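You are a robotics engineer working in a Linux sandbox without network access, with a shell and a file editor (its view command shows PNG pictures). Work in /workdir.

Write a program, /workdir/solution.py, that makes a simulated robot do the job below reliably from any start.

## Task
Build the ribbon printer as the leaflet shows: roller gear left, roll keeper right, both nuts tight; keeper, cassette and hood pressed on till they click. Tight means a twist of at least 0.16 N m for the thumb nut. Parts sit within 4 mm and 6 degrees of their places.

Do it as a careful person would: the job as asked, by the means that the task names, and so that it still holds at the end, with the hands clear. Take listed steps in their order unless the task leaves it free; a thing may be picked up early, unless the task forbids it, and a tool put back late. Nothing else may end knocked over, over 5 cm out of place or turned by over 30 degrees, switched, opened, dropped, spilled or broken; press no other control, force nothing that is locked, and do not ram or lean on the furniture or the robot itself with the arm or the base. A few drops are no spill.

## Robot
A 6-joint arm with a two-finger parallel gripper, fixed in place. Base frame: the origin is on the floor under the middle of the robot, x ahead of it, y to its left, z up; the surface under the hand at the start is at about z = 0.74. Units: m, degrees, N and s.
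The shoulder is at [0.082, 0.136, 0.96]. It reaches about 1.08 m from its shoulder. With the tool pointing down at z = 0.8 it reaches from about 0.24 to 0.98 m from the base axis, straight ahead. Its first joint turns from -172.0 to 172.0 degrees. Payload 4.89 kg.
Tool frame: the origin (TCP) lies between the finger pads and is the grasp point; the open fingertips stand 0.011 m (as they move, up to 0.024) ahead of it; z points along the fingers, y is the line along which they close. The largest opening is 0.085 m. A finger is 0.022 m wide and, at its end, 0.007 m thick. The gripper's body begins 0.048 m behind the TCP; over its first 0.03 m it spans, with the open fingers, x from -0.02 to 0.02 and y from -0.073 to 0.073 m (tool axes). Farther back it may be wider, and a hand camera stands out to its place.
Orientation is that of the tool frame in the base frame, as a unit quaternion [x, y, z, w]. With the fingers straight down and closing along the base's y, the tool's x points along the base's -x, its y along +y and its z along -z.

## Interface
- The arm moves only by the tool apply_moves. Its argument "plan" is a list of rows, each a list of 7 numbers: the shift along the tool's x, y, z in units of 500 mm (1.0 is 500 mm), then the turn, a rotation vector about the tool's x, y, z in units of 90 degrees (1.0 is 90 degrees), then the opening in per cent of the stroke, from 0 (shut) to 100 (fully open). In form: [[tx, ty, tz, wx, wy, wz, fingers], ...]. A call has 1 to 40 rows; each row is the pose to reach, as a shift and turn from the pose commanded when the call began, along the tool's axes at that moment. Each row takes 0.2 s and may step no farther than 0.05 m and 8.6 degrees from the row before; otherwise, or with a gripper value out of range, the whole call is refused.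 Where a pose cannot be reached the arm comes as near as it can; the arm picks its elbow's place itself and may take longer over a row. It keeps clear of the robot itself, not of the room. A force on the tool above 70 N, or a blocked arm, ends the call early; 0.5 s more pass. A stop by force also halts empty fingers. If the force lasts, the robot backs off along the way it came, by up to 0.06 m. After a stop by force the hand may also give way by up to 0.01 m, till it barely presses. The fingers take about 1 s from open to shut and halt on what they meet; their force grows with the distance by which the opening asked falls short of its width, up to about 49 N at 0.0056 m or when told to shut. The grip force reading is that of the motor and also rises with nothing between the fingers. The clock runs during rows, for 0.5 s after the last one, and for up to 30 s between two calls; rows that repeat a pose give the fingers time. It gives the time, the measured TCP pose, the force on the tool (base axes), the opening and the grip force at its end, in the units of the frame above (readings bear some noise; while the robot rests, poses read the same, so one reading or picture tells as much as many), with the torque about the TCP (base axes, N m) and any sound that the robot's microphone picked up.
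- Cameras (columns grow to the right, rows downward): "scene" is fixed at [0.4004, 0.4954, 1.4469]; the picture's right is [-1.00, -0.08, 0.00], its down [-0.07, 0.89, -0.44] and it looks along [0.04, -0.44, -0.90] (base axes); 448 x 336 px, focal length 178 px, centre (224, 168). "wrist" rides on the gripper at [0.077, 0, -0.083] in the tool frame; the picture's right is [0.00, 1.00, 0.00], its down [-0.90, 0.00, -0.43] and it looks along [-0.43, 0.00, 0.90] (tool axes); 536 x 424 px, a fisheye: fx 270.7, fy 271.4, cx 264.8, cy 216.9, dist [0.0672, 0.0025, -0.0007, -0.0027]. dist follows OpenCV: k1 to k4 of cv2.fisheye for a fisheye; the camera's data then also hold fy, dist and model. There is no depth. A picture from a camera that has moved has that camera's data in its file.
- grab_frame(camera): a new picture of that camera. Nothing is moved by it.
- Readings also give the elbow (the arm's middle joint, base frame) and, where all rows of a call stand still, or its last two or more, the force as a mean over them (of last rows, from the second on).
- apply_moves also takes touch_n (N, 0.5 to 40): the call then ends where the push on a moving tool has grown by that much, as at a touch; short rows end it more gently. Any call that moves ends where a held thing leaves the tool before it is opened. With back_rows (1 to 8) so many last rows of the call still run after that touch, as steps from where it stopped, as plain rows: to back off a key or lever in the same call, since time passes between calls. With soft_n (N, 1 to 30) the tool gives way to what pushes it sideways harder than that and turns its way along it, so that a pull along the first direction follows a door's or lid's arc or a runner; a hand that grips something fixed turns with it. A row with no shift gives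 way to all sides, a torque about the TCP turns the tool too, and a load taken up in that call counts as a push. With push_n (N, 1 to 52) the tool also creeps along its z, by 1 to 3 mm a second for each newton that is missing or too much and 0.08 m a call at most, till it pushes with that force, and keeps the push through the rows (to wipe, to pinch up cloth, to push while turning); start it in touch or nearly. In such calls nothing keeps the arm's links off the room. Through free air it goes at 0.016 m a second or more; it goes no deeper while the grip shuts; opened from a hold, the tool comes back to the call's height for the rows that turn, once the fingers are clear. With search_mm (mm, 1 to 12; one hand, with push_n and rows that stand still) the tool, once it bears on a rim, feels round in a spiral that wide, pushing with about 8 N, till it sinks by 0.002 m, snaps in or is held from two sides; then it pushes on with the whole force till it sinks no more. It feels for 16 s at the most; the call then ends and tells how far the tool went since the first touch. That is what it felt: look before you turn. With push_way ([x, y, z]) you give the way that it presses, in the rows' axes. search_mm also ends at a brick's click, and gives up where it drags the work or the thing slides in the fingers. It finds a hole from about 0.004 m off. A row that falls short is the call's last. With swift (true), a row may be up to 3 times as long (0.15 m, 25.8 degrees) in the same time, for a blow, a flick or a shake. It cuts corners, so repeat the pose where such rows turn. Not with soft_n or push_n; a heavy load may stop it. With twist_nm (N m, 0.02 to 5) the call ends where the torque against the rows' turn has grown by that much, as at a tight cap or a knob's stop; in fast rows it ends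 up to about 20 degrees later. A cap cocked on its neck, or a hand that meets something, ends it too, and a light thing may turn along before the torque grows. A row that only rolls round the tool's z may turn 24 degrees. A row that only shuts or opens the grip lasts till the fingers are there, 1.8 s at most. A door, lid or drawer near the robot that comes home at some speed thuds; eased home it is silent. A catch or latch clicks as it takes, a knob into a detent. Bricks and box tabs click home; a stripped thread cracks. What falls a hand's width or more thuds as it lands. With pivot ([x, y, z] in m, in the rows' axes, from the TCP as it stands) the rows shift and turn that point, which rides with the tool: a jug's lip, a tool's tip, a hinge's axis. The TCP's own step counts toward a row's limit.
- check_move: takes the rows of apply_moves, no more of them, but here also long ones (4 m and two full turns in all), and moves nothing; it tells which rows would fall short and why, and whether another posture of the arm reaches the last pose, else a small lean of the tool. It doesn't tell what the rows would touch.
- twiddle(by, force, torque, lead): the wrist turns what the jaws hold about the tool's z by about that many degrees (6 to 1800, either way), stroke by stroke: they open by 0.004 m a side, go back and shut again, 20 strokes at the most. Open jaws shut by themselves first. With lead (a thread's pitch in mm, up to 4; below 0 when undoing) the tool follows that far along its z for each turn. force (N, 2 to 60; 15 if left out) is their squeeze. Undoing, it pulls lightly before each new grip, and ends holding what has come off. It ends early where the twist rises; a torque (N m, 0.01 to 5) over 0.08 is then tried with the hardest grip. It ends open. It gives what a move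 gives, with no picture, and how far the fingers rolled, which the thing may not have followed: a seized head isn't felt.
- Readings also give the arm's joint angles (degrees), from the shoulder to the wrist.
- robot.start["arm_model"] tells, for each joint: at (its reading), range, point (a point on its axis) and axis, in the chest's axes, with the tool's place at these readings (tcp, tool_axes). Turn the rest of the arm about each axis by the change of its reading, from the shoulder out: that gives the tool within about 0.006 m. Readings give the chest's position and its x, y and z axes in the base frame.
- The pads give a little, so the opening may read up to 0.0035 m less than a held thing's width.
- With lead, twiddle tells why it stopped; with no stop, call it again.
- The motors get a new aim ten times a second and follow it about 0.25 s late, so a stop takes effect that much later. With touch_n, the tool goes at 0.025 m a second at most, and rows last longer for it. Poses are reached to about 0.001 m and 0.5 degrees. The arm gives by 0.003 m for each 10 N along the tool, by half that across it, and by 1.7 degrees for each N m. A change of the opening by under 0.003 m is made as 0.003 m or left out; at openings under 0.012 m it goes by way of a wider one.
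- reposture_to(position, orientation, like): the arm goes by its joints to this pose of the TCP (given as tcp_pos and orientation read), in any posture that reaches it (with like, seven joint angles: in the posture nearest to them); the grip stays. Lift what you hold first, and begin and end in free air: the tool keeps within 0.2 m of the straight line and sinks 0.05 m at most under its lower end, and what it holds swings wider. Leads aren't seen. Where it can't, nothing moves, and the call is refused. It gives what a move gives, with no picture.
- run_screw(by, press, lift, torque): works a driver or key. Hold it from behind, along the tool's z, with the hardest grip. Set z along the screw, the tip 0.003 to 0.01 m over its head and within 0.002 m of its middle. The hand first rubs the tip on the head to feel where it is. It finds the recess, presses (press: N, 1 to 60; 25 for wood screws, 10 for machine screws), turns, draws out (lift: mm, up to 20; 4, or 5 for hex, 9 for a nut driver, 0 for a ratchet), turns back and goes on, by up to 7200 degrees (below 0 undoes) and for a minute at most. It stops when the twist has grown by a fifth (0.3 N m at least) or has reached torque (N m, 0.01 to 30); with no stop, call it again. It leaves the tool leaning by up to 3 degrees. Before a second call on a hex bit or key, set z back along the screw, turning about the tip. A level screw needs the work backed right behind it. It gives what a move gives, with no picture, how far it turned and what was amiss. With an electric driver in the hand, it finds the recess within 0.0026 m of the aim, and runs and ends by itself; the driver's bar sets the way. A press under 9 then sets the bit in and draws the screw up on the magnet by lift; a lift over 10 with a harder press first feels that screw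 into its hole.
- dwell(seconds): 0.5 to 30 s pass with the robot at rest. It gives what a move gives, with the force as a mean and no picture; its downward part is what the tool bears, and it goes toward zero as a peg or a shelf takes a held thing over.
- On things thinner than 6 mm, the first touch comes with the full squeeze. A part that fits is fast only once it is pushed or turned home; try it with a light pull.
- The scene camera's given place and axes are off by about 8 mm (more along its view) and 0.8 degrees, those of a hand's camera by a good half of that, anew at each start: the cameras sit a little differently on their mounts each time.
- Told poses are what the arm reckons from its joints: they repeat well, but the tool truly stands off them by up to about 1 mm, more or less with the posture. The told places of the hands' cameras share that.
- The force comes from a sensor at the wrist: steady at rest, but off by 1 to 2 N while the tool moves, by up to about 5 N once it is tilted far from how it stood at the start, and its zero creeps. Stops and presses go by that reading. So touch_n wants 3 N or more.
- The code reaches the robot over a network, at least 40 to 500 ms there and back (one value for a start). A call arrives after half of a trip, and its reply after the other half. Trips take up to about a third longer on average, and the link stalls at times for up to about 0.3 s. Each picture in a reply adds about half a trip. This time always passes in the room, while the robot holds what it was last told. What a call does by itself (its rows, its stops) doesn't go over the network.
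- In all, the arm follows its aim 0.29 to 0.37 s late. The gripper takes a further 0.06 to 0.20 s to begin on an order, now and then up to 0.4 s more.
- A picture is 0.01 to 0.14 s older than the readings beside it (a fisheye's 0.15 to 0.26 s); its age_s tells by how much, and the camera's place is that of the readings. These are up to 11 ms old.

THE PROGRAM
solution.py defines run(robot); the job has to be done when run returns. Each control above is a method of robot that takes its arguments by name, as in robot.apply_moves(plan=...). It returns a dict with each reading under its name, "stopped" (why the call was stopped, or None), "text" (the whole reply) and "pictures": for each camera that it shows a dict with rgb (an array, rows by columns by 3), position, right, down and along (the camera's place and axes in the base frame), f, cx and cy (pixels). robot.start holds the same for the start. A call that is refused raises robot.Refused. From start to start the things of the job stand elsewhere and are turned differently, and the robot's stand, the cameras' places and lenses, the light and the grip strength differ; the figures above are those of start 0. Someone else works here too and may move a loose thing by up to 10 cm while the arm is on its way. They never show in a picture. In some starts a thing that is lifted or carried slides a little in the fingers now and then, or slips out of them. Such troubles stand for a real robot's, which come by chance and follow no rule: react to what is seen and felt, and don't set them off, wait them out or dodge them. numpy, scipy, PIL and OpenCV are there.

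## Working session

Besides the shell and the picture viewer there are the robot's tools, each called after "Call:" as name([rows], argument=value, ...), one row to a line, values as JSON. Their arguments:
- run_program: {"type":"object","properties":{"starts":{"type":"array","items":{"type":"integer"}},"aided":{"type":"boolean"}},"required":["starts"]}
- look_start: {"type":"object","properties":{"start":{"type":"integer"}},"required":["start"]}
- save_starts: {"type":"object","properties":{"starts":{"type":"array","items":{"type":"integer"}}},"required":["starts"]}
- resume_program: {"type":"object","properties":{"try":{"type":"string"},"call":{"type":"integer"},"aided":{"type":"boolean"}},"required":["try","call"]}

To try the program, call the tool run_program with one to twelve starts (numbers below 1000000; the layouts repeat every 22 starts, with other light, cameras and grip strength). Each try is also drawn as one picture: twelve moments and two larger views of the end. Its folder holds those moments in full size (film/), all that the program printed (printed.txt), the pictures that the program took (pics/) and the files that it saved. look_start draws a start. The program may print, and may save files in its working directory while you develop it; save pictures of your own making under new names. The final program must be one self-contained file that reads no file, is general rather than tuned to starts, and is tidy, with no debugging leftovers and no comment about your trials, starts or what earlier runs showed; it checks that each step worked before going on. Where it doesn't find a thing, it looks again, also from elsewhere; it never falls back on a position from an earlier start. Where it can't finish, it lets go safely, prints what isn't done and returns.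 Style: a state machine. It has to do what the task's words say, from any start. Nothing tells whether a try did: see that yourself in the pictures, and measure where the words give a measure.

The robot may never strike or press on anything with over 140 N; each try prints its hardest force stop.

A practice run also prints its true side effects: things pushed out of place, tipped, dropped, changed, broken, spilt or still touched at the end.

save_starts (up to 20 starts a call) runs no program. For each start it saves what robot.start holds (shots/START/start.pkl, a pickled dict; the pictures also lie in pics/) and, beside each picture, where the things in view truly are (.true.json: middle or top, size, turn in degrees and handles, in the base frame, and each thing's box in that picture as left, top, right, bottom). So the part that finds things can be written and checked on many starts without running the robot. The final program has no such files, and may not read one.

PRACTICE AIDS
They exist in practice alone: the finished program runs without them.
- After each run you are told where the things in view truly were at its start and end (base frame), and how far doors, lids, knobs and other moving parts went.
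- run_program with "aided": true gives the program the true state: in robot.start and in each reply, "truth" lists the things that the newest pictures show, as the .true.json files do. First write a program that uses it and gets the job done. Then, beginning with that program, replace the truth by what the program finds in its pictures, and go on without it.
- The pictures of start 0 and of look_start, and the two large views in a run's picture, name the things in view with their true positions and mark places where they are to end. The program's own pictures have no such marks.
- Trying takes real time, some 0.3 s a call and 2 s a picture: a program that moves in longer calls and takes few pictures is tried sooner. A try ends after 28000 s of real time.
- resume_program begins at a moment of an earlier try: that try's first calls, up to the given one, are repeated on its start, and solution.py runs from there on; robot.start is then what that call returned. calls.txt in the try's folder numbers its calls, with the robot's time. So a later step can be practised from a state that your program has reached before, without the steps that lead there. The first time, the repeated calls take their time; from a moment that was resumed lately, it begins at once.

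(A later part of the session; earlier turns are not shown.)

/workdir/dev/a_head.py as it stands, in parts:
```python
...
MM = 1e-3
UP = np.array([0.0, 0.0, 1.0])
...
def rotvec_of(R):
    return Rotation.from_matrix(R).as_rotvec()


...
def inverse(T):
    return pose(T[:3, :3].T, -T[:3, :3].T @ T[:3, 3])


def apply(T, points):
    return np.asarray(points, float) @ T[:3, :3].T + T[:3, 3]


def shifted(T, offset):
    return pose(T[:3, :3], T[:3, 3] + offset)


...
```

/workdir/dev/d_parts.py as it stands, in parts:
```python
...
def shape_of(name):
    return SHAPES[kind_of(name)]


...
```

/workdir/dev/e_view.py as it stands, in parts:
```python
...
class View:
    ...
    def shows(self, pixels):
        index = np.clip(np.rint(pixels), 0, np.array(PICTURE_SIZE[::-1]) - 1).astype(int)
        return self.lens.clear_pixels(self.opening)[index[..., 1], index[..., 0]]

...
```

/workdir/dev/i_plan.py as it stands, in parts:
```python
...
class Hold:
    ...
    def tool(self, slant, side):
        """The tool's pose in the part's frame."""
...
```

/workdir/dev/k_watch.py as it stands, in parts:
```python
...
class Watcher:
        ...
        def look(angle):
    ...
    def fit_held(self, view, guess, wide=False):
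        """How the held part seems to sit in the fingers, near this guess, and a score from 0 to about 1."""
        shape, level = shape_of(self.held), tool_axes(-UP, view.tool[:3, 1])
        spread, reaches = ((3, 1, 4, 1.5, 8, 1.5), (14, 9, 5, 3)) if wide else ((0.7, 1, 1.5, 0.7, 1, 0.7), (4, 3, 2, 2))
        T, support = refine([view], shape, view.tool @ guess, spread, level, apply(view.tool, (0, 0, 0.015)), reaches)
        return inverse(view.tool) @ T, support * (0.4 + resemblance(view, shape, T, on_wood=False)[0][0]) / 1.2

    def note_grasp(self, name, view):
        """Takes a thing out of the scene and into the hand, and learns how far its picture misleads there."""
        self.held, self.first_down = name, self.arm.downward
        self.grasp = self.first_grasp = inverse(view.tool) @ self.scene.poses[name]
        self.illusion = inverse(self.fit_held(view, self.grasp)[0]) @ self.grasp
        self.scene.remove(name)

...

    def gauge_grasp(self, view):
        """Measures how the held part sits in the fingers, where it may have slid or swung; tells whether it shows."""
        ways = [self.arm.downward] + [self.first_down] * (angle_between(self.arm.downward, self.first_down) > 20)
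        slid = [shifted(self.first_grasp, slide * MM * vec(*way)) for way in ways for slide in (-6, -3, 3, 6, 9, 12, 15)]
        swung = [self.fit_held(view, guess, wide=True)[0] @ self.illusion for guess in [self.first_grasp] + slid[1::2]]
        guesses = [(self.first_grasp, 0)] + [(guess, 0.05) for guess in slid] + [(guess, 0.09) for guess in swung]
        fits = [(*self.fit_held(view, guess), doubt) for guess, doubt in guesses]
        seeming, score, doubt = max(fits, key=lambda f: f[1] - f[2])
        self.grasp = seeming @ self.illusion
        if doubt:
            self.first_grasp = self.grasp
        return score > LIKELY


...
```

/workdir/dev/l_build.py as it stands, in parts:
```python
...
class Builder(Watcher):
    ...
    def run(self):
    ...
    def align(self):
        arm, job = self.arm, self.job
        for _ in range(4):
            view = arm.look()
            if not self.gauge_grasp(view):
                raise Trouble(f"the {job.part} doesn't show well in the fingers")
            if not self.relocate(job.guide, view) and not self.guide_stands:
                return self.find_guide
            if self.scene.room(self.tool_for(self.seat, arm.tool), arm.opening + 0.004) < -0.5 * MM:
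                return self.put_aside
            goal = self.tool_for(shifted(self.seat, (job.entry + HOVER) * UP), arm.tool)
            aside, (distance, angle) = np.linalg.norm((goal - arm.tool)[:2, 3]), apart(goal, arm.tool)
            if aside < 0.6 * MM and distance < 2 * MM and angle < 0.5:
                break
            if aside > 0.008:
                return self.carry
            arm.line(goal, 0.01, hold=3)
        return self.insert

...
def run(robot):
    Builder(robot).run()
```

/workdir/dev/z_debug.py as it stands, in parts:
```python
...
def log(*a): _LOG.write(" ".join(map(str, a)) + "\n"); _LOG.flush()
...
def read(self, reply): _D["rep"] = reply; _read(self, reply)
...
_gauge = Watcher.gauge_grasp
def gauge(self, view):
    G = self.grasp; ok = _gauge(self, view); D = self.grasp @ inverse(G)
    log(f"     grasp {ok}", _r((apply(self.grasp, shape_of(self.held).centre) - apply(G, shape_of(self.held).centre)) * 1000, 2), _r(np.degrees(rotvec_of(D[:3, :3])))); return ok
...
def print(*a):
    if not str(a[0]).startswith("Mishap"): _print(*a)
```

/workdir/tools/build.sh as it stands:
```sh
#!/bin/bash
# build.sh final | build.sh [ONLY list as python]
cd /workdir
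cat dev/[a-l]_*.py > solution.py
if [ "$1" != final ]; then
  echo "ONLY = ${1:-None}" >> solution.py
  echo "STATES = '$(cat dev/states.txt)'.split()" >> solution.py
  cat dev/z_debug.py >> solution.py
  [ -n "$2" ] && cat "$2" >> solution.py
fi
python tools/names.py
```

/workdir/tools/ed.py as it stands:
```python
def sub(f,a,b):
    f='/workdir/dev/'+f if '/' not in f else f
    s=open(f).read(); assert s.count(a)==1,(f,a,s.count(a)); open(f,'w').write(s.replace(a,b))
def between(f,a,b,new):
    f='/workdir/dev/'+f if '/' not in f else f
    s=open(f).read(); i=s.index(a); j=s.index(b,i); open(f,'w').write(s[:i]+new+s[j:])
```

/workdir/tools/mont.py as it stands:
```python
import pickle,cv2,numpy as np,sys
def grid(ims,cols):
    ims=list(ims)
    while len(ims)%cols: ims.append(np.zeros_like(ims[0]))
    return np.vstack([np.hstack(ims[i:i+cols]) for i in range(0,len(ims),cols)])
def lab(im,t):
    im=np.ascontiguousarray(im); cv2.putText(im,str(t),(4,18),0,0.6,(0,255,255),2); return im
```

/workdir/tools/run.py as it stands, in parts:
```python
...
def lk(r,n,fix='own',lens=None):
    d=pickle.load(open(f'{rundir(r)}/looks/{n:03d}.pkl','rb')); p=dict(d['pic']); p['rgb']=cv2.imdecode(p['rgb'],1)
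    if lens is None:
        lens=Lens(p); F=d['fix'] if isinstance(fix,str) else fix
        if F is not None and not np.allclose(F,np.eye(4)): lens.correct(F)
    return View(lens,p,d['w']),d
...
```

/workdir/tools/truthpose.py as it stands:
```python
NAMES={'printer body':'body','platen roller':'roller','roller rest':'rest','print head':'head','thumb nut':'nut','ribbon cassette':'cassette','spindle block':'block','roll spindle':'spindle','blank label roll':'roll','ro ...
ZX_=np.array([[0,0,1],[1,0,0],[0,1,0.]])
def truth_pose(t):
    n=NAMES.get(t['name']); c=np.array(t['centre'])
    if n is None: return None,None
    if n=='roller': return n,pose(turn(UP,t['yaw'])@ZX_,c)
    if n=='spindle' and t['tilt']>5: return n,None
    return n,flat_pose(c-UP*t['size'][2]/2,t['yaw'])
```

View /workdir/out/a.png

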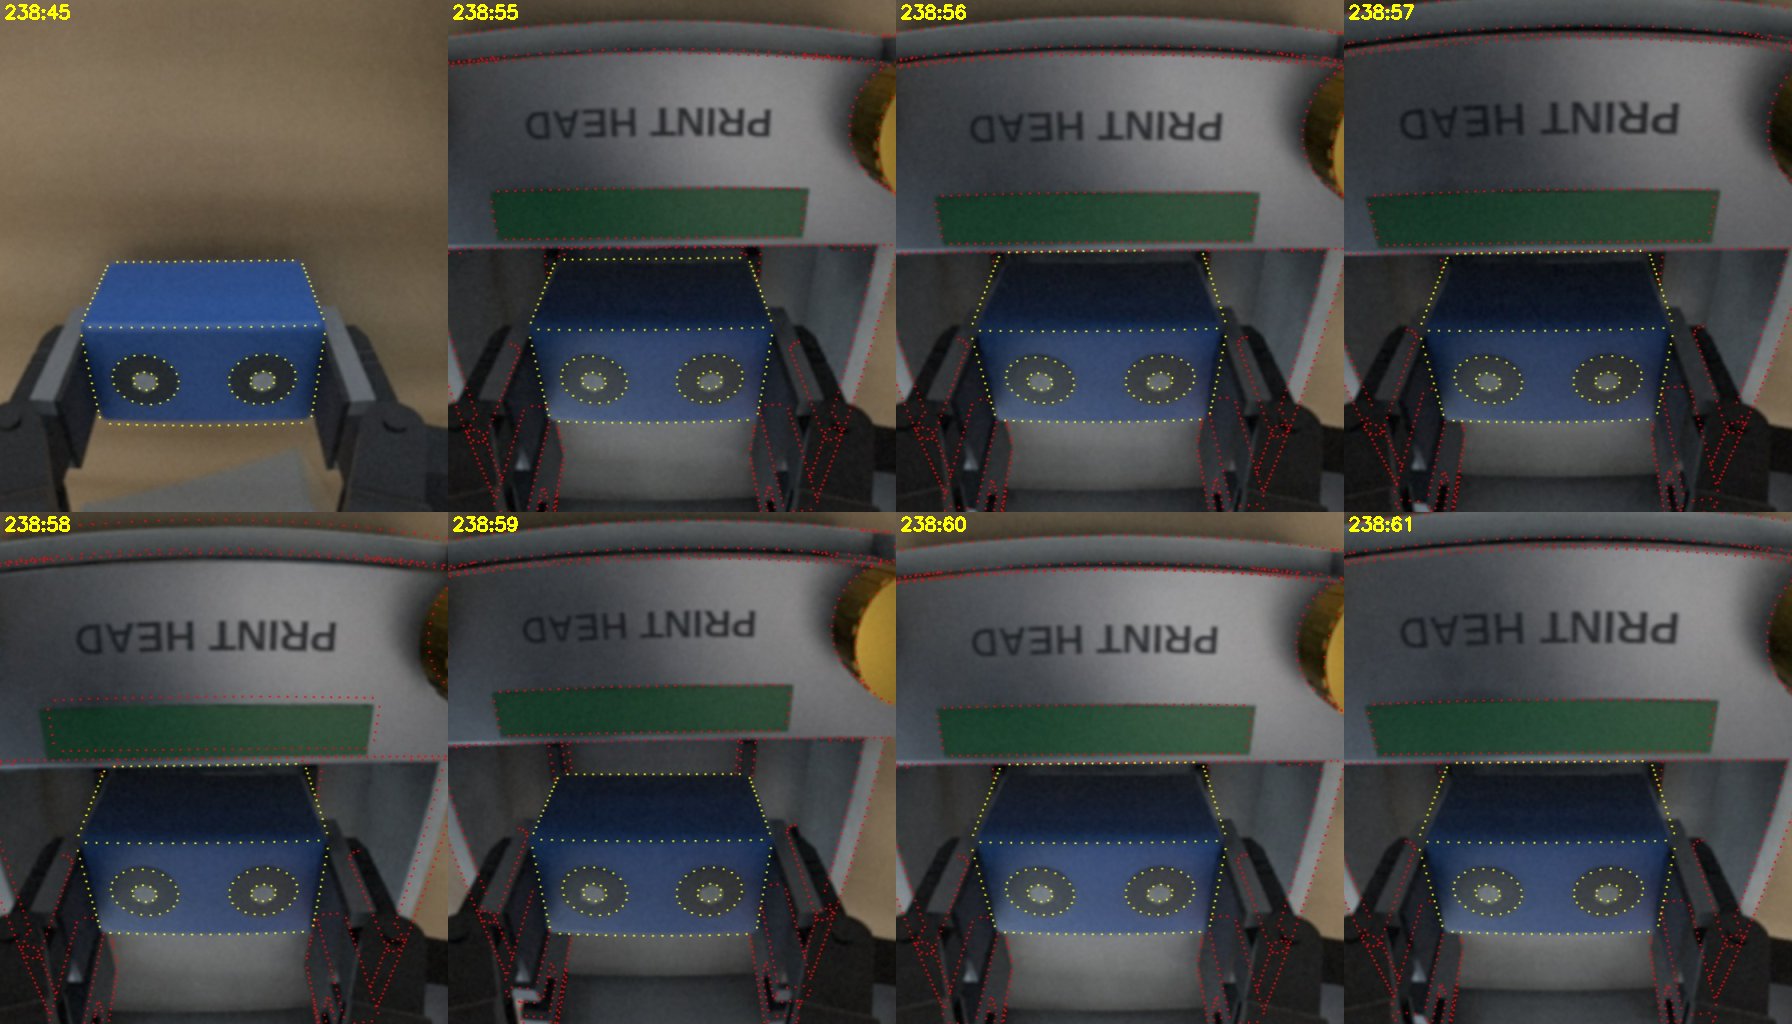

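```bash
cd /workdir; cat > /tmp/g.py <<'EOF'
import glob,re,collections
C=collections.Counter()
for d in sorted(glob.glob('/workdir/runs/02*')):
    st='';k=0
    for l in open(d+'/log.txt'):
        if l and not l.startswith(' '): st=l.strip();k=0
        if l.startswith('   look'): look=l.split()[1]
        if l.startswith('     grasp'):
            m=re.findall(r'\[(.*?)\]',l); dd=sum(float(x)**2 for x in m[0].split())**.5; a=sum(float(x)**2 for x in m[1].split())**.5
            s=st.split()[0]; C[s,min(k,1)]+=1
            if dd>2 or a>2.5:
                C[s,min(k,1),'jump']+=1
                if s=='align' and k: print(d.split('/')[-1],st,k,look,l.strip())
            k+=1
print(sorted(C.items(),key=str))
EOF
python /tmp/g.py; cat tools/track.py | head -60
```

```text
020_start155 align roll 1 55 grasp True [1.09 0.05 -0.64] [-0.1 -2.8 -0.0]
020_start160 align hood 2 99 grasp True [-0.53 0.04 0.02] [-0.3 -2.6 1.1]
020_start160 align hood 1 105 grasp True [3.73 0.38 1.35] [-0.4 1.6 -0.5]
020_start160 align hood 2 106 grasp True [3.00 0.01 0.27] [0.1 -0.2 -0.1]
020_start173 align roll 1 71 grasp True [2.71 0.37 -4.59] [0.9 -4.0 0.0]
020_start173 align roll 2 72 grasp True [-2.72 -0.35 4.63] [-1.0 4.1 -0.0]
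020_start174 align cassette 2 47 grasp True [1.61 -0.20 -0.30] [0.4 2.7 0.1]
020_start175 align cassette 1 55 grasp True [1.27 0.03 -0.06] [-0.1 2.7 0.0]
023_start188 align cassette 2 165 grasp True [0.36 -0.19 0.18] [0.6 2.8 0.2]
025_start238 align cassette 2 56 grasp True [3.54 0.30 -3.17] [-0.7 3.3 -0.6]
025_start238 align cassette 1 60 grasp True [4.74 0.18 -3.98] [-0.4 5.0 -0.8]
[(('align', 0), 247), (('align', 0, 'jump'), 8), (('align', 1), 354), (('align', 1, 'jump'), 11), (('recover', 0), 26), (('recover', 0, 'jump'), 3), (('set_down', 0), 51), (('set_down', 0, 'jump'), 6), (('take', 0), 324), (('take', 0, 'jump'), 10)]
# synthetic slides: python tools/track.py kind[,kind] [every]
exec(open('/workdir/tools/held.py').read())
if len(sys.argv)>3: exec(open(sys.argv[3]).read())
kinds=sys.argv[1].split(','); every=int(sys.argv[2])
class W(Watcher):
    arm=type("A",(),dict(downward=None))()
    def __init__(s): s.scene=type('S',(),dict(poses={},remove=lambda a,b:0))()
res=collections.defaultdict(list); t0=time.time(); cnt=0
for k in kinds:
  for s in [s for s in sequences() if kind_of(s['name'])==k and len(s['rows'])>=3 and int(s['run'][:3])>=17][::every]:
    R=s['rows']; name=s['name']; sh=SHAPES[k]
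    if R[0]['true'] is None or R[-1]['true'] is None or np.linalg.norm(R[0]['true']-R[-1]['true'])>0.0042: continue
    if s['run']=='020_start160' and k=='hood': continue
    v0,_=lk(s['run'],R[0]['n']); G=R[1]['grasp']; w=W(); w.scene.poses={name:v0.tool@G}; w.arm.downward=(v0.tool[:3,:3].T@-UP).tolist(); w.note_grasp(name,v0)
    v,_=lk(s['run'],R[2]['n'],lens=v0.lens); state=dict(vars(w))
    ref=w.fit_held(v,G)[0]@w.illusion
    down=v.tool[:3,:3].T@-UP; w.arm.downward=down.tolist()
    for slide,piv in ((0,0),(3,0),(5,0),(8,2),(12,-3),(15,0),(6,12)):
        if slide>10 and k in('hood','nut','keeper','head','roller'): slide=slide*0.65
        if piv>5 and k in('nut','keeper','roll','cassette'): piv=5
        vars(w).update(state); P=pose(None,(0,0,.015)); w.grasp=w.first_grasp=shifted(P@pose(turn((0,1,0),piv))@inverse(P)@G,-down*slide*MM)
        ok=w.gauge_grasp(v); cnt+=1
        e=np.linalg.norm(apply(w.grasp,sh.centre)-apply(ref,sh.centre))*1000; a=angle_between(w.grasp[:3,2],ref[:3,2]) if is_round(name) else apart(w.grasp,ref)[1]
        res[k,round(slide),piv].append((e,a,ok,s['run'][4:].replace('start','')+':'+str(R[2]['n'])))
for key,L in res.items():
    bad=[f'{n}({e:.0f},{a:.0f}{"" if ok else "!"})' for e,a,ok,n in L if e>2 or a>3 or not ok]
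    print(key,len(L),f'median {np.median([l[0] for l in L]):.1f}mm {np.median([l[1] for l in L]):.1f}deg bad {len(bad)}',*bad[:6])
print('s per gauge',(time.time()-t0)/cnt)
```

```bash
cd /workdir; cat > /tmp/t4.py <<'EOF'
exec(open('/workdir/tools/run.py').read())
class W(Watcher):
    arm=type("A",(),dict(downward=None))()
    def __init__(s): s.scene=type('S',(),dict(poses={},remove=lambda a,b:0))()
def seq(r,name,last):
    ns=[]
    for n in range(last,5,-1):
        if lk(r,n)[1]['held']!=name: break
        ns.append(n)
    ns=ns[::-1]; v0,_=lk(r,ns[0]-1); G=lk(r,ns[0])[1]['grasp']; w=W(); w.scene.poses={name:v0.tool@G}; w.arm.downward=(v0.tool[:3,:3].T@-UP).tolist(); w.note_grasp(name,v0)
    print(r,name)
    for n in ns:
        v,d=lk(r,n,lens=v0.lens); down=v.tool[:3,:3].T@-UP
        def desc(f): 
            g=f[0]@w.illusion; D=g@inverse(G); return f"{f[1]:.2f} {((apply(g,shape_of(name).centre)-apply(G,shape_of(name).centre))*1000).round(1)} {np.degrees(rotvec_of(D[:3,:3]))[1]:.1f}"
        slid=[shifted(G,s*MM*down) for s in (-6,-3,3,6,9,12,15)]
        a=w.fit_held(v,G); b=max((w.fit_held(v,g) for g in slid),key=lambda f:f[1]); c=max((w.fit_held(v,w.fit_held(v,g,wide=True)[0]@w.illusion) for g in [G]+slid[1::2]),key=lambda f:f[1])
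        print('  ',n,desc(a),'|',desc(b),'|',desc(c))
seq('025_start238','cassette',61); seq('020_start173','roll',72); seq('020_start160','hood',106); seq('020_start174','cassette',47)
EOF
python /tmp/t4.py
```

```text
025_start238 cassette
   45 0.68 [ 0.1  0.  -0.1] -0.0 | 0.67 [ 0.1  0.  -0.2] -0.1 | 0.68 [ 0.1  0.  -0.1] -0.0
   46 0.72 [-0.   0.1 -0.1] -0.8 | 0.71 [-0.5 -0.1  0.6] -0.4 | 0.73 [-0.2  0.1  0.1] -0.4
   47 0.53 [-0.1 -0.   0. ] -0.5 | 0.53 [-0.1 -0.  -0.1] -0.6 | 0.53 [-0.3 -0.   0.2] -0.2
   48 0.52 [-0.2 -0.   0.1] -0.5 | 0.52 [-0.5  0.   0.7] -0.1 | 0.52 [-0.3 -0.   0.3] -0.2
   49 0.77 [-0.2 -0.   0.1] -0.8 | 0.77 [-0.1  0.  -0.1] -0.9 | 0.77 [-0.2 -0.   0.2] -0.7
   50 0.54 [-0.2 -0.   0.1] -0.4 | 0.55 [-0.4  0.   0.5] -0.1 | 0.54 [-0.3 -0.1  0.4] -0.0
   51 0.75 [ 0.1  0.2 -0.2] -0.6 | 0.74 [ 0.2  0.2 -0.3] -0.7 | 0.75 [ 0.1  0.2 -0. ] -0.3
   52 0.53 [-0.2 -0.   0.1] -0.4 | 0.53 [-0.1 -0.   0. ] -0.5 | 0.53 [-0.3 -0.   0.3] -0.1
   53 0.76 [-0.1 -0.   0. ] -0.9 | 0.75 [-0.1 -0.  -0.1] -0.9 | 0.77 [-0.2 -0.   0.2] -0.7
   54 0.68 [-0.7 -0.   0.7] 0.1 | 0.71 [-1.1 -0.   1.7] 0.2 | 0.66 [-1.5 -0.1  2.2] 1.4
   55 0.58 [ 0.1 -0.1  0.8] 2.5 | 0.53 [-0.3 -0.2  1.3] 1.6 | 0.55 [ 5.8  0.3 -4.4] 7.1
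   56 0.49 [-0.8 -0.1  0.8] 0.7 | 0.50 [-0.  -0.1  1. ] 1.7 | 0.61 [ 3.7  0.2 -2.4] 5.9
   57 0.49 [-0.8 -0.1  1.3] 1.8 | 0.50 [ 1.7 -0.1 -0.5] 3.5 | 0.63 [ 3.   0.1 -1.7] 5.2
   58 0.57 [ 0.5 -0.   0.3] 3.1 | 0.56 [ 1.2 -0.1 -0.2] 3.8 | 0.63 [ 2.5  0.1 -1.4] 4.9
   59 0.66 [-0.6  0.   0.6] -0.6 | 0.71 [-0.8  0.   1.2] -0.3 | 0.69 [-1.2  0.   1.7] 0.7
   60 0.51 [-0.9 -0.   1. ] 1.1 | 0.53 [ 0.1 -0.1  0.8] 1.8 | 0.63 [ 3.5  0.2 -2.3] 5.7
   61 0.48 [-0.7 -0.1  0.7] 0.8 | 0.50 [ 0.6 -0.   0.4] 2.0 | 0.59 [ 4.2  0.2 -2.9] 6.0
020_start173 roll
   69 0.74 [ 0.1 -0.  -0. ] 0.1 | 0.74 [ 1.1  0.  -0.5] -2.7 | 0.73 [ 1.2  0.1 -0.7] -2.8
   70 0.68 [ 0.  -0.   0.2] 0.2 | 0.68 [ 0.9 -0.  -0.2] -2.6 | 0.69 [ 1.1  0.  -0.5] -2.7
   71 0.67 [-0.  -0.   0.3] 0.2 | 0.69 [ 1.   0.  -0.3] -2.6 | 0.76 [ 2.7  0.4 -4.4] -3.8
   72 0.73 [0.  0.  0.2] 0.2 | 0.74 [ 1.   0.1 -0.3] -2.6 | 0.73 [0.  0.  0.2] 0.2
020_start160 hood
   103 0.63 [ 0.8 -0.2 -0.5] 0.0 | 0.63 [ 0.5 -0.1 -0.3] -0.2 | 0.70 [ 4.6 -0.4 -2.3] -4.1
   104 0.59 [ 0.8  0.2 -1.2] 0.5 | 0.62 [ 0.7  0.1 -0.4] -0.3 | 0.82 [ 2.4  0.2 -1.3] -3.1
   105 0.63 [ 0.6  0.1 -0.3] -0.4 | 0.69 [ 0.3  0.1 -1. ] -1.7 | 0.86 [ 2.4  0.2 -1.2] -3.1
   106 0.66 [ 0.2  0.2 -0.9] -1.7 | 0.63 [ 0.3  0.2 -1.2] -1.5 | 0.64 [ 3.5  0.3 -1.7] -3.7
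020_start174 cassette
   44 0.60 [0.1 0.  0.2] 0.6 | 0.53 [-0.   0.1  0.2] 1.8 | 0.66 [-0.7 -0.   1.7] 1.5
   45 0.45 [-1.  -0.1  1. ] 1.7 | 0.45 [-0.8 -0.1  0.7] 1.5 | 0.47 [-2.2 -0.1  3. ] 2.6
   46 0.52 [-0.5  0.1  0.6] 0.3 | 0.45 [-1.2 -0.1  2.3] -1.2 | 0.45 [-1.3 -0.1  2.4] -1.3
   47 0.57 [ 1.2 -0.   0.2] 2.9 | 0.48 [0.2 0.3 0.6] 3.4 | 0.56 [1.2 0.  0.1] 4.5
```

```bash
cd /workdir; cat > /tmp/e.py <<'EOF'
exec(open('/workdir/tools/ed.py').read())
sub('k_watch.py','''    def gauge_grasp(self, view):
        """Measures how the held part sits in the fingers, where it may have slid or swung; tells whether it shows."""
''','''    def gauge_grasp(self, view, settled=False):
        """Measures how the held part sits in the fingers, where it may have slid or swung; tells whether it shows.

        Once it has settled near its seat, among shadows and other edges, only a plain change is believed."""
''')
sub('k_watch.py','''key=lambda f: f[1] - f[2])
        self.grasp = seeming @ self.illusion
''','''key=lambda f: f[1] - f[2] * (2 if settled else 1))
        if doubt or not settled:
            self.grasp = seeming @ self.illusion
''')
sub('l_build.py','''        for _ in range(4):
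            view = arm.look()
            if not self.gauge_grasp(view):''','''        for looked in range(4):
            view = arm.look()
            if not self.gauge_grasp(view, settled=looked > 0):''')
sub('z_debug.py','''def gauge(self, view):
    G = self.grasp; ok = _gauge(self, view);''','''def gauge(self, view, **k):
    G = self.grasp; ok = _gauge(self, view, **k);''')
EOF
python /tmp/e.py; tools/build.sh None; cp -r dev old/dev_026
```

```text
(no output)
```

Call:
run_program(starts=[308,311,312,313,316,317,320,321,322,324,325,326], aided=true)

```text
start 308: the program ran to its end; ended at 816 s after 225 calls; force stops 0; side effects: none; picture: runs/026_start308/film.png
truly, at the start (base frame, m): printer body middle [0.805, 0.257, 0.774], turned -47.0 degrees; roll spindle middle [0.592, 0.354, 0.76], turned 136.0 degrees; blank label roll middle [0.684, 0.552, 0.764], turned -153.0 degrees; platen roller middle [0.594, 0.274, 0.759], turned -69.0 degrees; print head middle [0.66, 0.14, 0.745], turned -100.0 degrees; roll keeper middle [0.56, 0.495, 0.747], turned -99.0 degrees; ribbon cassette middle [0.687, 0.316, 0.756], turned 73.0 degrees; roll hood middle [0.981, 0.115, 0.764], turned -87.0 degrees
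truly, at the end (base frame, m): printer body middle [0.804, 0.257, 0.774], turned -48.0 degrees; roll spindle middle [0.839, 0.29, 0.784], turned -138.0 degrees; blank label roll middle [0.84, 0.289, 0.783], turned 42.0 degrees; platen roller middle [0.753, 0.211, 0.771], turned -47.0 degrees; print head middle [0.745, 0.202, 0.79], turned -47.0 degrees; roll keeper middle [0.861, 0.266, 0.784], turned -138.0 degrees; ribbon cassette middle [0.785, 0.239, 0.764], turned 133.0 degrees; roll hood middle [0.841, 0.291, 0.81], turned -48.0 degrees; thumb nut middle [0.771, 0.163, 0.803], turned -49.0 degrees; thumb nut middle [0.707, 0.232, 0.803], turned -70.0 degrees; spindle block middle [0.728, 0.417, 0.754], turned -45.0 degrees; roller rest middle [0.595, 0.274, 0.751], turned -68.0 degrees; leaflet middle [0.993, 0.455, 0.873], turned -45.0 degrees; staple carton middle [1.174, 0.24, 0.755], turned -51.0 degrees; rubber band carton middle [1.161, 0.157, 0.753], turned -48.0 degrees
The printer is built.
The last picture doesn't show the nut 2 well.

start 311: the program ran to its end; ended at 915 s after 229 calls; force stops 0; side effects: none; picture: runs/026_start311/film.png
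truly, at the start (base frame, m): printer body middle [0.629, -0.074, 0.774], turned 84.0 degrees; roll spindle middle [0.878, 0.073, 0.77], turned -82.0 degrees; blank label roll middle [0.892, 0.223, 0.764], turned -178.0 degrees; platen roller middle [0.638, 0.078, 0.759], turned -111.0 degrees; print head middle [0.484, -0.234, 0.745], turned -132.0 degrees; roll keeper middle [0.685, 0.25, 0.747], turned 107.0 degrees; ribbon cassette middle [0.823, -0.405, 0.756], turned 166.0 degrees; roll hood middle [0.803, -0.224, 0.764], turned -89.0 degrees; thumb nut middle [0.651, -0.225, 0.747], turned 56.0 degrees; thumb nut middle [0.821, -0.324, 0.747], turned 161.0 degrees; roller rest middle [0.638, 0.077, 0.751], turned -111.0 degrees; spindle block middle [0.76, 0.092, 0.754], turned -85.0 degrees
truly, at the end (base frame, m): printer body middle [0.629, -0.074, 0.774], turned 84.0 degrees; roll spindle middle [0.582, -0.068, 0.784], turned -6.0 degrees; blank label roll middle [0.582, -0.068, 0.783], turned 174.0 degrees; platen roller middle [0.698, -0.081, 0.771], turned 84.0 degrees; print head middle [0.709, -0.082, 0.79], turned 84.0 degrees; roll keeper middle [0.585, -0.036, 0.784], turned 174.0 degrees; ribbon cassette middle [0.655, -0.077, 0.764], turned -96.0 degrees; roll hood middle [0.579, -0.068, 0.81], turned -96.0 degrees; thumb nut middle [0.712, -0.13, 0.803], turned 57.0 degrees; thumb nut middle [0.722, -0.037, 0.803], turned 172.0 degrees; roller rest middle [0.638, 0.077, 0.751], turned -111.0 degrees; spindle block middle [0.757, 0.09, 0.754], turned -86.0 degrees; leaflet middle [1.015, -0.083, 0.873], turned -89.0 degrees
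The printer is built.

start 312: the program ran to its end; ended at 1056 s after 302 calls; force stops 0; side effects: none; picture: runs/026_start312/film.png
truly, at the start (base frame, m): printer body middle [0.534, 0.627, 0.774], turned -2.0 degrees; roll spindle middle [0.245, 0.676, 0.792], turned 101.0 degrees; blank label roll middle [0.202, 0.491, 0.764], turned 138.0 degrees; platen roller middle [0.363, 0.534, 0.759], turned 35.0 degrees; print head middle [0.618, 0.376, 0.745], turned -83.0 degrees; roll keeper middle [0.212, 0.586, 0.747], turned -16.0 degrees; ribbon cassette middle [0.758, 0.514, 0.756], turned -93.0 degrees; roll hood middle [0.7, 0.664, 0.764], turned -5.0 degrees; thumb nut middle [0.677, 0.573, 0.747], turned -172.0 degrees; thumb nut middle [0.808, 0.557, 0.747], turned 23.0 degrees; roller rest middle [0.363, 0.534, 0.751], turned 35.0 degrees; spindle block middle [0.37, 0.66, 0.754], turned 0.0 degrees
truly, at the end (base frame, m): printer body middle [0.534, 0.627, 0.774], turned -2.0 degrees; roll spindle middle [0.535, 0.675, 0.784], turned 88.0 degrees; blank label roll middle [0.535, 0.675, 0.783], turned 88.0 degrees; platen roller middle [0.53, 0.558, 0.771], turned -2.0 degrees; print head middle [0.531, 0.547, 0.79], turned -2.0 degrees; roll keeper middle [0.567, 0.674, 0.784], turned 88.0 degrees; ribbon cassette middle [0.533, 0.601, 0.764], turned -3.0 degrees; roll hood middle [0.536, 0.677, 0.81], turned -2.0 degrees; thumb nut middle [0.483, 0.541, 0.803], turned 172.0 degrees; thumb nut middle [0.577, 0.537, 0.803], turned -120.0 degrees; spindle block middle [0.37, 0.66, 0.754], turned 0.0 degrees; leaflet middle [0.477, 0.855, 0.873], turned -1.0 degrees; roller rest middle [0.362, 0.535, 0.751],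 turned 35.0 degrees; staple carton middle [0.81, 0.85, 0.755], turned -6.0 degrees; rubber band carton middle [0.86, 0.782, 0.753], turned -3.0 degrees; ribbon carton middle [0.815, 0.93, 0.785], turned 3.0 degrees
The printer is built.

start 313: the program ran to its end; ended at 892 s after 242 calls; force stops 0; side effects: none; picture: runs/026_start313/film.png
truly, at the start (base frame, m): printer body middle [0.824, -0.012, 0.774], turned -37.0 degrees; roll spindle middle [0.813, 0.246, 0.776], turned 79.0 degrees; blank label roll middle [0.731, 0.28, 0.764], turned -34.0 degrees; platen roller middle [0.632, 0.067, 0.759], turned -38.0 degrees; print head middle [0.588, -0.007, 0.745], turned 162.0 degrees; roll keeper middle [0.587, 0.217, 0.747], turned -140.0 degrees; ribbon cassette middle [1.066, -0.227, 0.756], turned -91.0 degrees; roll hood middle [0.961, -0.104, 0.764], turned -48.0 degrees; thumb nut middle [0.877, -0.257, 0.747], turned -63.0 degrees; thumb nut middle [0.663, -0.314, 0.747], turned 120.0 degrees; roller rest middle [0.632, 0.067, 0.751], turned -38.0 degrees
truly, at the end (base frame, m): printer body middle [0.824, -0.012, 0.774], turned -37.0 degrees; roll spindle middle [0.851, 0.026, 0.784], turned 53.0 degrees; blank label roll middle [0.852, 0.026, 0.783], turned -127.0 degrees; platen roller middle [0.782, -0.067, 0.771], turned -37.0 degrees; print head middle [0.775, -0.076, 0.79], turned -37.0 degrees; roll keeper middle [0.877, 0.007, 0.784], turned -127.0 degrees; ribbon cassette middle [0.808, -0.033, 0.764], turned -37.0 degrees; roll hood middle [0.854, 0.028, 0.81], turned -37.0 degrees; thumb nut middle [0.733, -0.054, 0.803], turned -69.0 degrees; thumb nut middle [0.808, -0.111, 0.803], turned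 119.0 degrees; spindle block middle [0.77, 0.143, 0.754], turned -39.0 degrees; roller rest middle [0.632, 0.067, 0.751], turned -38.0 degrees; leaflet middle [1.034, 0.199, 0.873], turned -45.0 degrees; rubber band carton middle [1.196, -0.091, 0.753], turned -48.0 degrees; staple carton middle [1.209, -0.007, 0.755], turned -51.0 degrees
The printer is built.

start 316: the program ran to its end; ended at 809 s after 214 calls; force stops 0; side effects: none; picture: runs/026_start316/film.png
truly, at the start (base frame, m): printer body middle [0.646, 0.384, 0.774], turned 81.0 degrees; roll spindle middle [0.62, 0.655, 0.777], turned -16.0 degrees; blank label roll middle [0.374, 0.59, 0.764], turned -103.0 degrees; platen roller middle [0.428, 0.487, 0.759], turned 6.0 degrees; print head middle [0.895, 0.536, 0.745], turned 96.0 degrees; roll keeper middle [0.369, 0.373, 0.747], turned -7.0 degrees; ribbon cassette middle [0.916, 0.253, 0.756], turned 6.0 degrees; roll hood middle [0.751, 0.547, 0.764], turned -82.0 degrees; thumb nut middle [0.747, 0.202, 0.747], turned 18.0 degrees; thumb nut middle [0.885, 0.421, 0.747], turned 83.0 degrees
truly, at the end (base frame, m): printer body middle [0.646, 0.383, 0.774], turned 81.0 degrees; roll spindle middle [0.599, 0.391, 0.784], turned -9.0 degrees; blank label roll middle [0.599, 0.391, 0.783], turned -9.0 degrees; platen roller middle [0.715, 0.372, 0.771], turned 81.0 degrees; print head middle [0.726, 0.371, 0.79], turned 81.0 degrees; roll keeper middle [0.604, 0.423, 0.784], turned -9.0 degrees; ribbon cassette middle [0.672, 0.379, 0.764], turned -99.0 degrees; roll hood middle [0.597, 0.391, 0.81], turned -99.0 degrees; thumb nut middle [0.726, 0.323, 0.803], turned 15.0 degrees; thumb nut middle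 [0.741, 0.416, 0.803], turned 173.0 degrees; spindle block middle [0.588, 0.549, 0.754], turned 3.0 degrees; roller rest middle [0.428, 0.488, 0.751], turned 6.0 degrees; leaflet middle [0.63, 0.774, 0.873], turned 0.0 degrees
The printer is built.

start 317: the program ran to its end; ended at 769 s after 205 calls; force stops 0; side effects: none; picture: runs/026_start317/film.png
truly, at the start (base frame, m): printer body middle [0.771, -0.306, 0.774], turned -95.0 degrees; roll spindle middle [0.715, -0.186, 0.792], turned 8.0 degrees; blank label roll middle [0.837, 0.004, 0.764], turned -86.0 degrees; platen roller middle [0.627, -0.092, 0.759], turned -100.0 degrees; print head middle [0.55, -0.243, 0.745], turned -124.0 degrees; roll keeper middle [0.68, 0.046, 0.747], turned -13.0 degrees; ribbon cassette middle [0.587, -0.499, 0.756], turned 154.0 degrees; roll hood middle [0.825, -0.474, 0.764], turned -77.0 degrees; thumb nut middle [0.589, -0.339, 0.747], turned 176.0 degrees; thumb nut middle [0.429, -0.475, 0.747], turned 25.0 degrees
truly, at the end (base frame, m): printer body middle [0.771, -0.305, 0.774], turned -95.0 degrees; roll spindle middle [0.818, -0.31, 0.784], turned -5.0 degrees; blank label roll middle [0.818, -0.311, 0.783], turned 175.0 degrees; platen roller middle [0.702, -0.299, 0.771], turned -96.0 degrees; print head middle [0.691, -0.298, 0.79], turned -95.0 degrees; roll keeper middle [0.815, -0.342, 0.784], turned -5.0 degrees; ribbon cassette middle [0.745, -0.303, 0.764], turned -96.0 degrees; roll hood middle [0.821, -0.31, 0.81], turned -95.0 degrees; thumb nut middle [0.687, -0.25, 0.803], turned 169.0 degrees; thumb nut middle [0.679, -0.344, 0.803], turned 16.0 degrees; spindle block middle [0.81, -0.12, 0.754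], turned -90.0 degrees; leaflet middle [1.014, -0.227, 0.873], turned -88.0 degrees; roller rest middle [0.627, -0.092, 0.751], turned -100.0 degrees; staple carton middle [1.0, -0.56, 0.755], turned -96.0 degrees; rubber band carton middle [0.932, -0.61, 0.753], turned -93.0 degrees; ribbon carton middle [1.08, -0.565, 0.785], turned -87.0 degrees
The printer is built.

start 320: the program ran to its end; ended at 816 s after 207 calls; force stops 0; side effects: none; picture: runs/026_start320/film.png
truly, at the start (base frame, m): printer body middle [0.601, 0.588, 0.774], turned 4.0 degrees; roll spindle middle [0.362, 0.783, 0.792], turned -94.0 degrees; blank label roll middle [0.361, 0.665, 0.764], turned 65.0 degrees; platen roller middle [0.456, 0.474, 0.759], turned 12.0 degrees; print head middle [0.856, 0.555, 0.745], turned 170.0 degrees; roll keeper middle [0.235, 0.569, 0.747], turned 18.0 degrees; ribbon cassette middle [0.754, 0.548, 0.756], turned 93.0 degrees; roll hood middle [0.788, 0.694, 0.764], turned 96.0 degrees; thumb nut middle [0.775, 0.373, 0.747], turned -90.0 degrees; thumb nut middle [0.874, 0.396, 0.747], turned -116.0 degrees; roller rest middle [0.456, 0.475, 0.751], turned 12.0 degrees
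truly, at the end (base frame, m): printer body middle [0.598, 0.586, 0.774], turned 4.0 degrees; roll spindle middle [0.595, 0.633, 0.784], turned -85.0 degrees; blank label roll middle [0.595, 0.634, 0.783], turned 95.0 degrees; platen roller middle [0.604, 0.518, 0.771], turned 4.0 degrees; print head middle [0.603, 0.506, 0.79], turned 4.0 degrees; roll keeper middle [0.627, 0.636, 0.784], turned -85.0 degrees; ribbon cassette middle [0.6, 0.56, 0.764], turned -176.0 degrees; roll hood middle [0.594, 0.636, 0.81], turned -176.0 degrees; thumb nut middle [0.557, 0.495, 0.803], turned -92.0 degrees; thumb nut middle [0.651, 0.501, 0.803], turned -109.0 degrees; spindle block middle [0.47, 0.71, 0.754], turned 0.0 degrees; roller rest middle [0.456, 0.475, 0.751], turned 12.0 degrees; leaflet middle [0.63, 0.902, 0.873], turned 0.0 degrees
The printer is built.

start 321: the program ran to its end; ended at 974 s after 256 calls; force stops 0; side effects: none; picture: runs/026_start321/film.png
truly, at the start (base frame, m): printer body middle [0.646, 0.561, 0.774], turned -99.0 degrees; roll spindle middle [0.523, 0.602, 0.779], turned 115.0 degrees; blank label roll middle [0.303, 0.602, 0.764], turned 125.0 degrees; platen roller middle [0.417, 0.402, 0.759], turned 22.0 degrees; print head middle [0.68, 0.382, 0.745], turned -94.0 degrees; roll keeper middle [0.284, 0.442, 0.747], turned 77.0 degrees; ribbon cassette middle [0.838, 0.476, 0.756], turned 81.0 degrees; roll hood middle [0.864, 0.601, 0.764], turned 176.0 degrees; spindle block middle [0.427, 0.563, 0.754], turned 12.0 degrees; roller rest middle [0.417, 0.402, 0.751], turned 22.0 degrees; leaflet middle [0.517, 0.798, 0.873], turned 6.0 degrees
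truly, at the end (base frame, m): printer body middle [0.646, 0.561, 0.774], turned -99.0 degrees; roll spindle middle [0.694, 0.554, 0.784], turned 171.0 degrees; blank label roll middle [0.694, 0.554, 0.783], turned 171.0 degrees; platen roller middle [0.578, 0.571, 0.771], turned -99.0 degrees; print head middle [0.567, 0.573, 0.79], turned -99.0 degrees; roll keeper middle [0.689, 0.523, 0.784], turned 171.0 degrees; ribbon cassette middle [0.62, 0.565, 0.764], turned 81.0 degrees; roll hood middle [0.696, 0.553, 0.81], turned -99.0 degrees; thumb nut middle [0.552, 0.528, 0.803], turned -49.0 degrees; thumb nut middle [0.566, 0.621, 0.803], turned -170.0 degrees; spindle block middle [0.427, 0.563, 0.754], turned 12.0 degrees; leaflet middle [0.517, 0.798, 0.873], turned 6.0 degrees; roller rest middle [0.417, 0.402, 0.751], turned 22.0 degrees; rubber band carton middle [0.91, 0.732, 0.753], turned -3.0 degrees; staple carton middle [0.86, 0.8, 0.755], turned -6.0 degrees; ribbon carton middle [0.865, 0.88, 0.785], turned 3.0 degrees
The printer is built.

start 322: the program ran to its end; ended at 760 s after 203 calls; force stops 0; side effects: none; picture: runs/026_start322/film.png
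truly, at the start (base frame, m): printer body middle [0.319, -0.683, 0.774], turned 45.0 degrees; roll spindle middle [0.622, -0.483, 0.792], turned -2.0 degrees; blank label roll middle [0.665, -0.601, 0.764], turned 91.0 degrees; platen roller middle [0.399, -0.507, 0.759], turned -130.0 degrees; print head middle [0.222, -0.869, 0.745], turned -42.0 degrees; roll keeper middle [0.45, -0.566, 0.747], turned 52.0 degrees; ribbon cassette middle [0.217, -0.534, 0.756], turned -120.0 degrees; roll hood middle [0.135, -0.95, 0.764], turned -109.0 degrees; thumb nut middle [0.121, -0.722, 0.747], turned -26.0 degrees; thumb nut middle [-0.006, -0.702, 0.747], turned 53.0 degrees; roller rest middle [0.4, -0.507, 0.751], turned -130.0 degrees
truly, at the end (base frame, m): printer body middle [0.319, -0.682, 0.774], turned 45.0 degrees; roll spindle middle [0.283, -0.649, 0.784], turned 135.0 degrees; blank label roll middle [0.284, -0.649, 0.783], turned -45.0 degrees; platen roller middle [0.368, -0.73, 0.771], turned 45.0 degrees; print head middle [0.376, -0.739, 0.79], turned 45.0 degrees; roll keeper middle [0.306, -0.626, 0.784], turned -45.0 degrees; ribbon cassette middle [0.337, -0.701, 0.764], turned -135.0 degrees; roll hood middle [0.283, -0.647, 0.81], turned -134.0 degrees; thumb nut middle [0.414, -0.711, 0.803], turned -18.0 degrees; thumb nut middle [0.348, -0.778, 0.803], turned 67.0 degrees; spindle block middle [0.488, -0.658, 0.754], turned -135.0 degrees; roller rest middle [0.4, -0.507, 0.751], turned -130.0 degrees; leaflet middle [0.506, -0.886, 0.873], turned -140.0 degrees
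The printer is built.

start 324: the program ran to its end; ended at 843 s after 232 calls; force stops 0; side effects: none; picture: runs/026_start324/film.png
truly, at the start (base frame, m): printer body middle [0.546, 0.592, 0.774], turned 25.0 degrees; roll spindle middle [0.292, 0.724, 0.76], turned 180.0 degrees; blank label roll middle [0.23, 0.801, 0.764], turned -41.0 degrees; platen roller middle [0.36, 0.455, 0.759], turned 0.0 degrees; print head middle [0.46, 0.391, 0.745], turned 0.0 degrees; roll keeper middle [0.212, 0.673, 0.747], turned 83.0 degrees; ribbon cassette middle [0.748, 0.565, 0.756], turned 12.0 degrees; roll hood middle [0.727, 0.684, 0.764], turned 172.0 degrees; thumb nut middle [0.675, 0.479, 0.747], turned -85.0 degrees; thumb nut middle [0.705, 0.334, 0.747], turned -5.0 degrees; spindle block middle [0.352, 0.59, 0.754], turned 30.0 degrees; roller rest middle [0.36, 0.455, 0.751], turned 0.0 degrees
truly, at the end (base frame, m): printer body middle [0.545, 0.592, 0.774], turned 25.0 degrees; roll spindle middle [0.525, 0.634, 0.784], turned 115.0 degrees; blank label roll middle [0.526, 0.635, 0.783], turned -65.0 degrees; platen roller middle [0.574, 0.529, 0.771], turned 25.0 degrees; print head middle [0.579, 0.519, 0.79], turned 25.0 degrees; roll keeper middle [0.554, 0.648, 0.784], turned 115.0 degrees; ribbon cassette middle [0.557, 0.568, 0.764], turned 25.0 degrees; roll hood middle [0.524, 0.637, 0.81], turned -155.0 degrees; thumb nut middle [0.541, 0.492, 0.803], turned -60.0 degrees; thumb nut middle [0.626, 0.532, 0.803], turned -13.0 degrees; spindle block middle [0.351, 0.589, 0.754], turned 30.0 degrees; leaflet middle [0.53, 0.874, 0.873], turned 0.0 degrees; roller rest middle [0.36, 0.455, 0.751], turned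 0.0 degrees; rubber band carton middle [0.86, 0.782, 0.753], turned -3.0 degrees; staple carton middle [0.81, 0.85, 0.755], turned -6.0 degrees
The printer is built.

start 325: the program ran to its end; ended at 826 s after 205 calls; force stops 0; side effects: none; picture: runs/026_start325/film.png
truly, at the start (base frame, m): printer body middle [0.571, 0.567, 0.774], turned -1.0 degrees; roll spindle middle [0.429, 0.437, 0.792], turned -25.0 degrees; blank label roll middle [0.303, 0.74, 0.764], turned -67.0 degrees; platen roller middle [0.421, 0.515, 0.759], turned 4.0 degrees; print head middle [0.562, 0.407, 0.745], turned -20.0 degrees; roll keeper middle [0.285, 0.527, 0.747], turned 141.0 degrees; ribbon cassette middle [0.759, 0.477, 0.756], turned -50.0 degrees; roll hood middle [0.755, 0.634, 0.764], turned 7.0 degrees; thumb nut middle [0.676, 0.472, 0.747], turned -102.0 degrees
truly, at the end (base frame, m): printer body middle [0.571, 0.567, 0.774], turned -1.0 degrees; roll spindle middle [0.571, 0.616, 0.784], turned -91.0 degrees; blank label roll middle [0.572, 0.615, 0.783], turned -91.0 degrees; platen roller middle [0.569, 0.498, 0.771], turned -1.0 degrees; print head middle [0.569, 0.487, 0.79], turned -1.0 degrees; roll keeper middle [0.603, 0.615, 0.784], turned 89.0 degrees; ribbon cassette middle [0.57, 0.541, 0.764], turned -2.0 degrees; roll hood middle [0.572, 0.618, 0.81], turned -1.0 degrees; thumb nut middle [0.522, 0.48, 0.803], turned -115.0 degrees; thumb nut middle [0.616, 0.478, 0.803], turned -119.0 degrees; spindle block middle [0.42, 0.61, 0.754], turned 0.0 degrees; roller rest middle [0.421, 0.516, 0.751], turned 4.0 degrees; leaflet middle [0.58, 0.823, 0.873], turned 0.0 degrees; staple carton middle [0.86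, 0.8, 0.755], turned -6.0 degrees; rubber band carton middle [0.91, 0.732, 0.753], turned -3.0 degrees
The printer is built.

start 326: the program ran to its end; ended at 819 s after 150 calls; force stops 0; side effects: none; picture: runs/026_start326/film.png
truly, at the start (base frame, m): printer body middle [0.65, 0.255, 0.774], turned -157.0 degrees; roll spindle middle [0.447, 0.489, 0.796], turned 9.0 degrees; blank label roll middle [0.338, 0.606, 0.764], turned 157.0 degrees; platen roller middle [0.452, 0.3, 0.759], turned 20.0 degrees; print head middle [0.579, 0.464, 0.745], turned 135.0 degrees; roll keeper middle [0.31, 0.427, 0.747], turned -92.0 degrees; ribbon cassette middle [0.927, 0.427, 0.756], turned 36.0 degrees; roll hood middle [0.8, 0.488, 0.764], turned -155.0 degrees; thumb nut middle [0.827, 0.336, 0.747], turned 56.0 degrees; thumb nut middle [0.835, 0.145, 0.747], turned -176.0 degrees; roller rest middle [0.452, 0.3, 0.751], turned 20.0 degrees
truly, at the end (base frame, m): printer body middle [0.65, 0.255, 0.774], turned -157.0 degrees; roll spindle middle [0.447, 0.489, 0.796], turned 9.0 degrees; blank label roll middle [0.338, 0.606, 0.764], turned 157.0 degrees; platen roller middle [0.452, 0.3, 0.759], turned 20.0 degrees; print head middle [0.579, 0.464, 0.745], turned 135.0 degrees; roll keeper middle [0.31, 0.427, 0.747], turned -92.0 degrees; ribbon cassette middle [0.927, 0.427, 0.756], turned 36.0 degrees; roll hood middle [0.8, 0.488, 0.764], turned -155.0 degrees; thumb nut middle [0.827, 0.336, 0.747], turned 56.0 degrees; thumb nut middle [0.835, 0.145, 0.747], turned -176.0 degrees; roller rest middle [0.452, 0.3, 0.751], turned 20.0 degrees; spindle block middle [0.447, 0.489, 0.754], turned 9.0 degrees
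Not done: spindle on block, roller on body, head on body, nut 1 on body, nut 2 on body, cassette on body, roll on spindle, keeper on spindle, reel on body, hood on body
```

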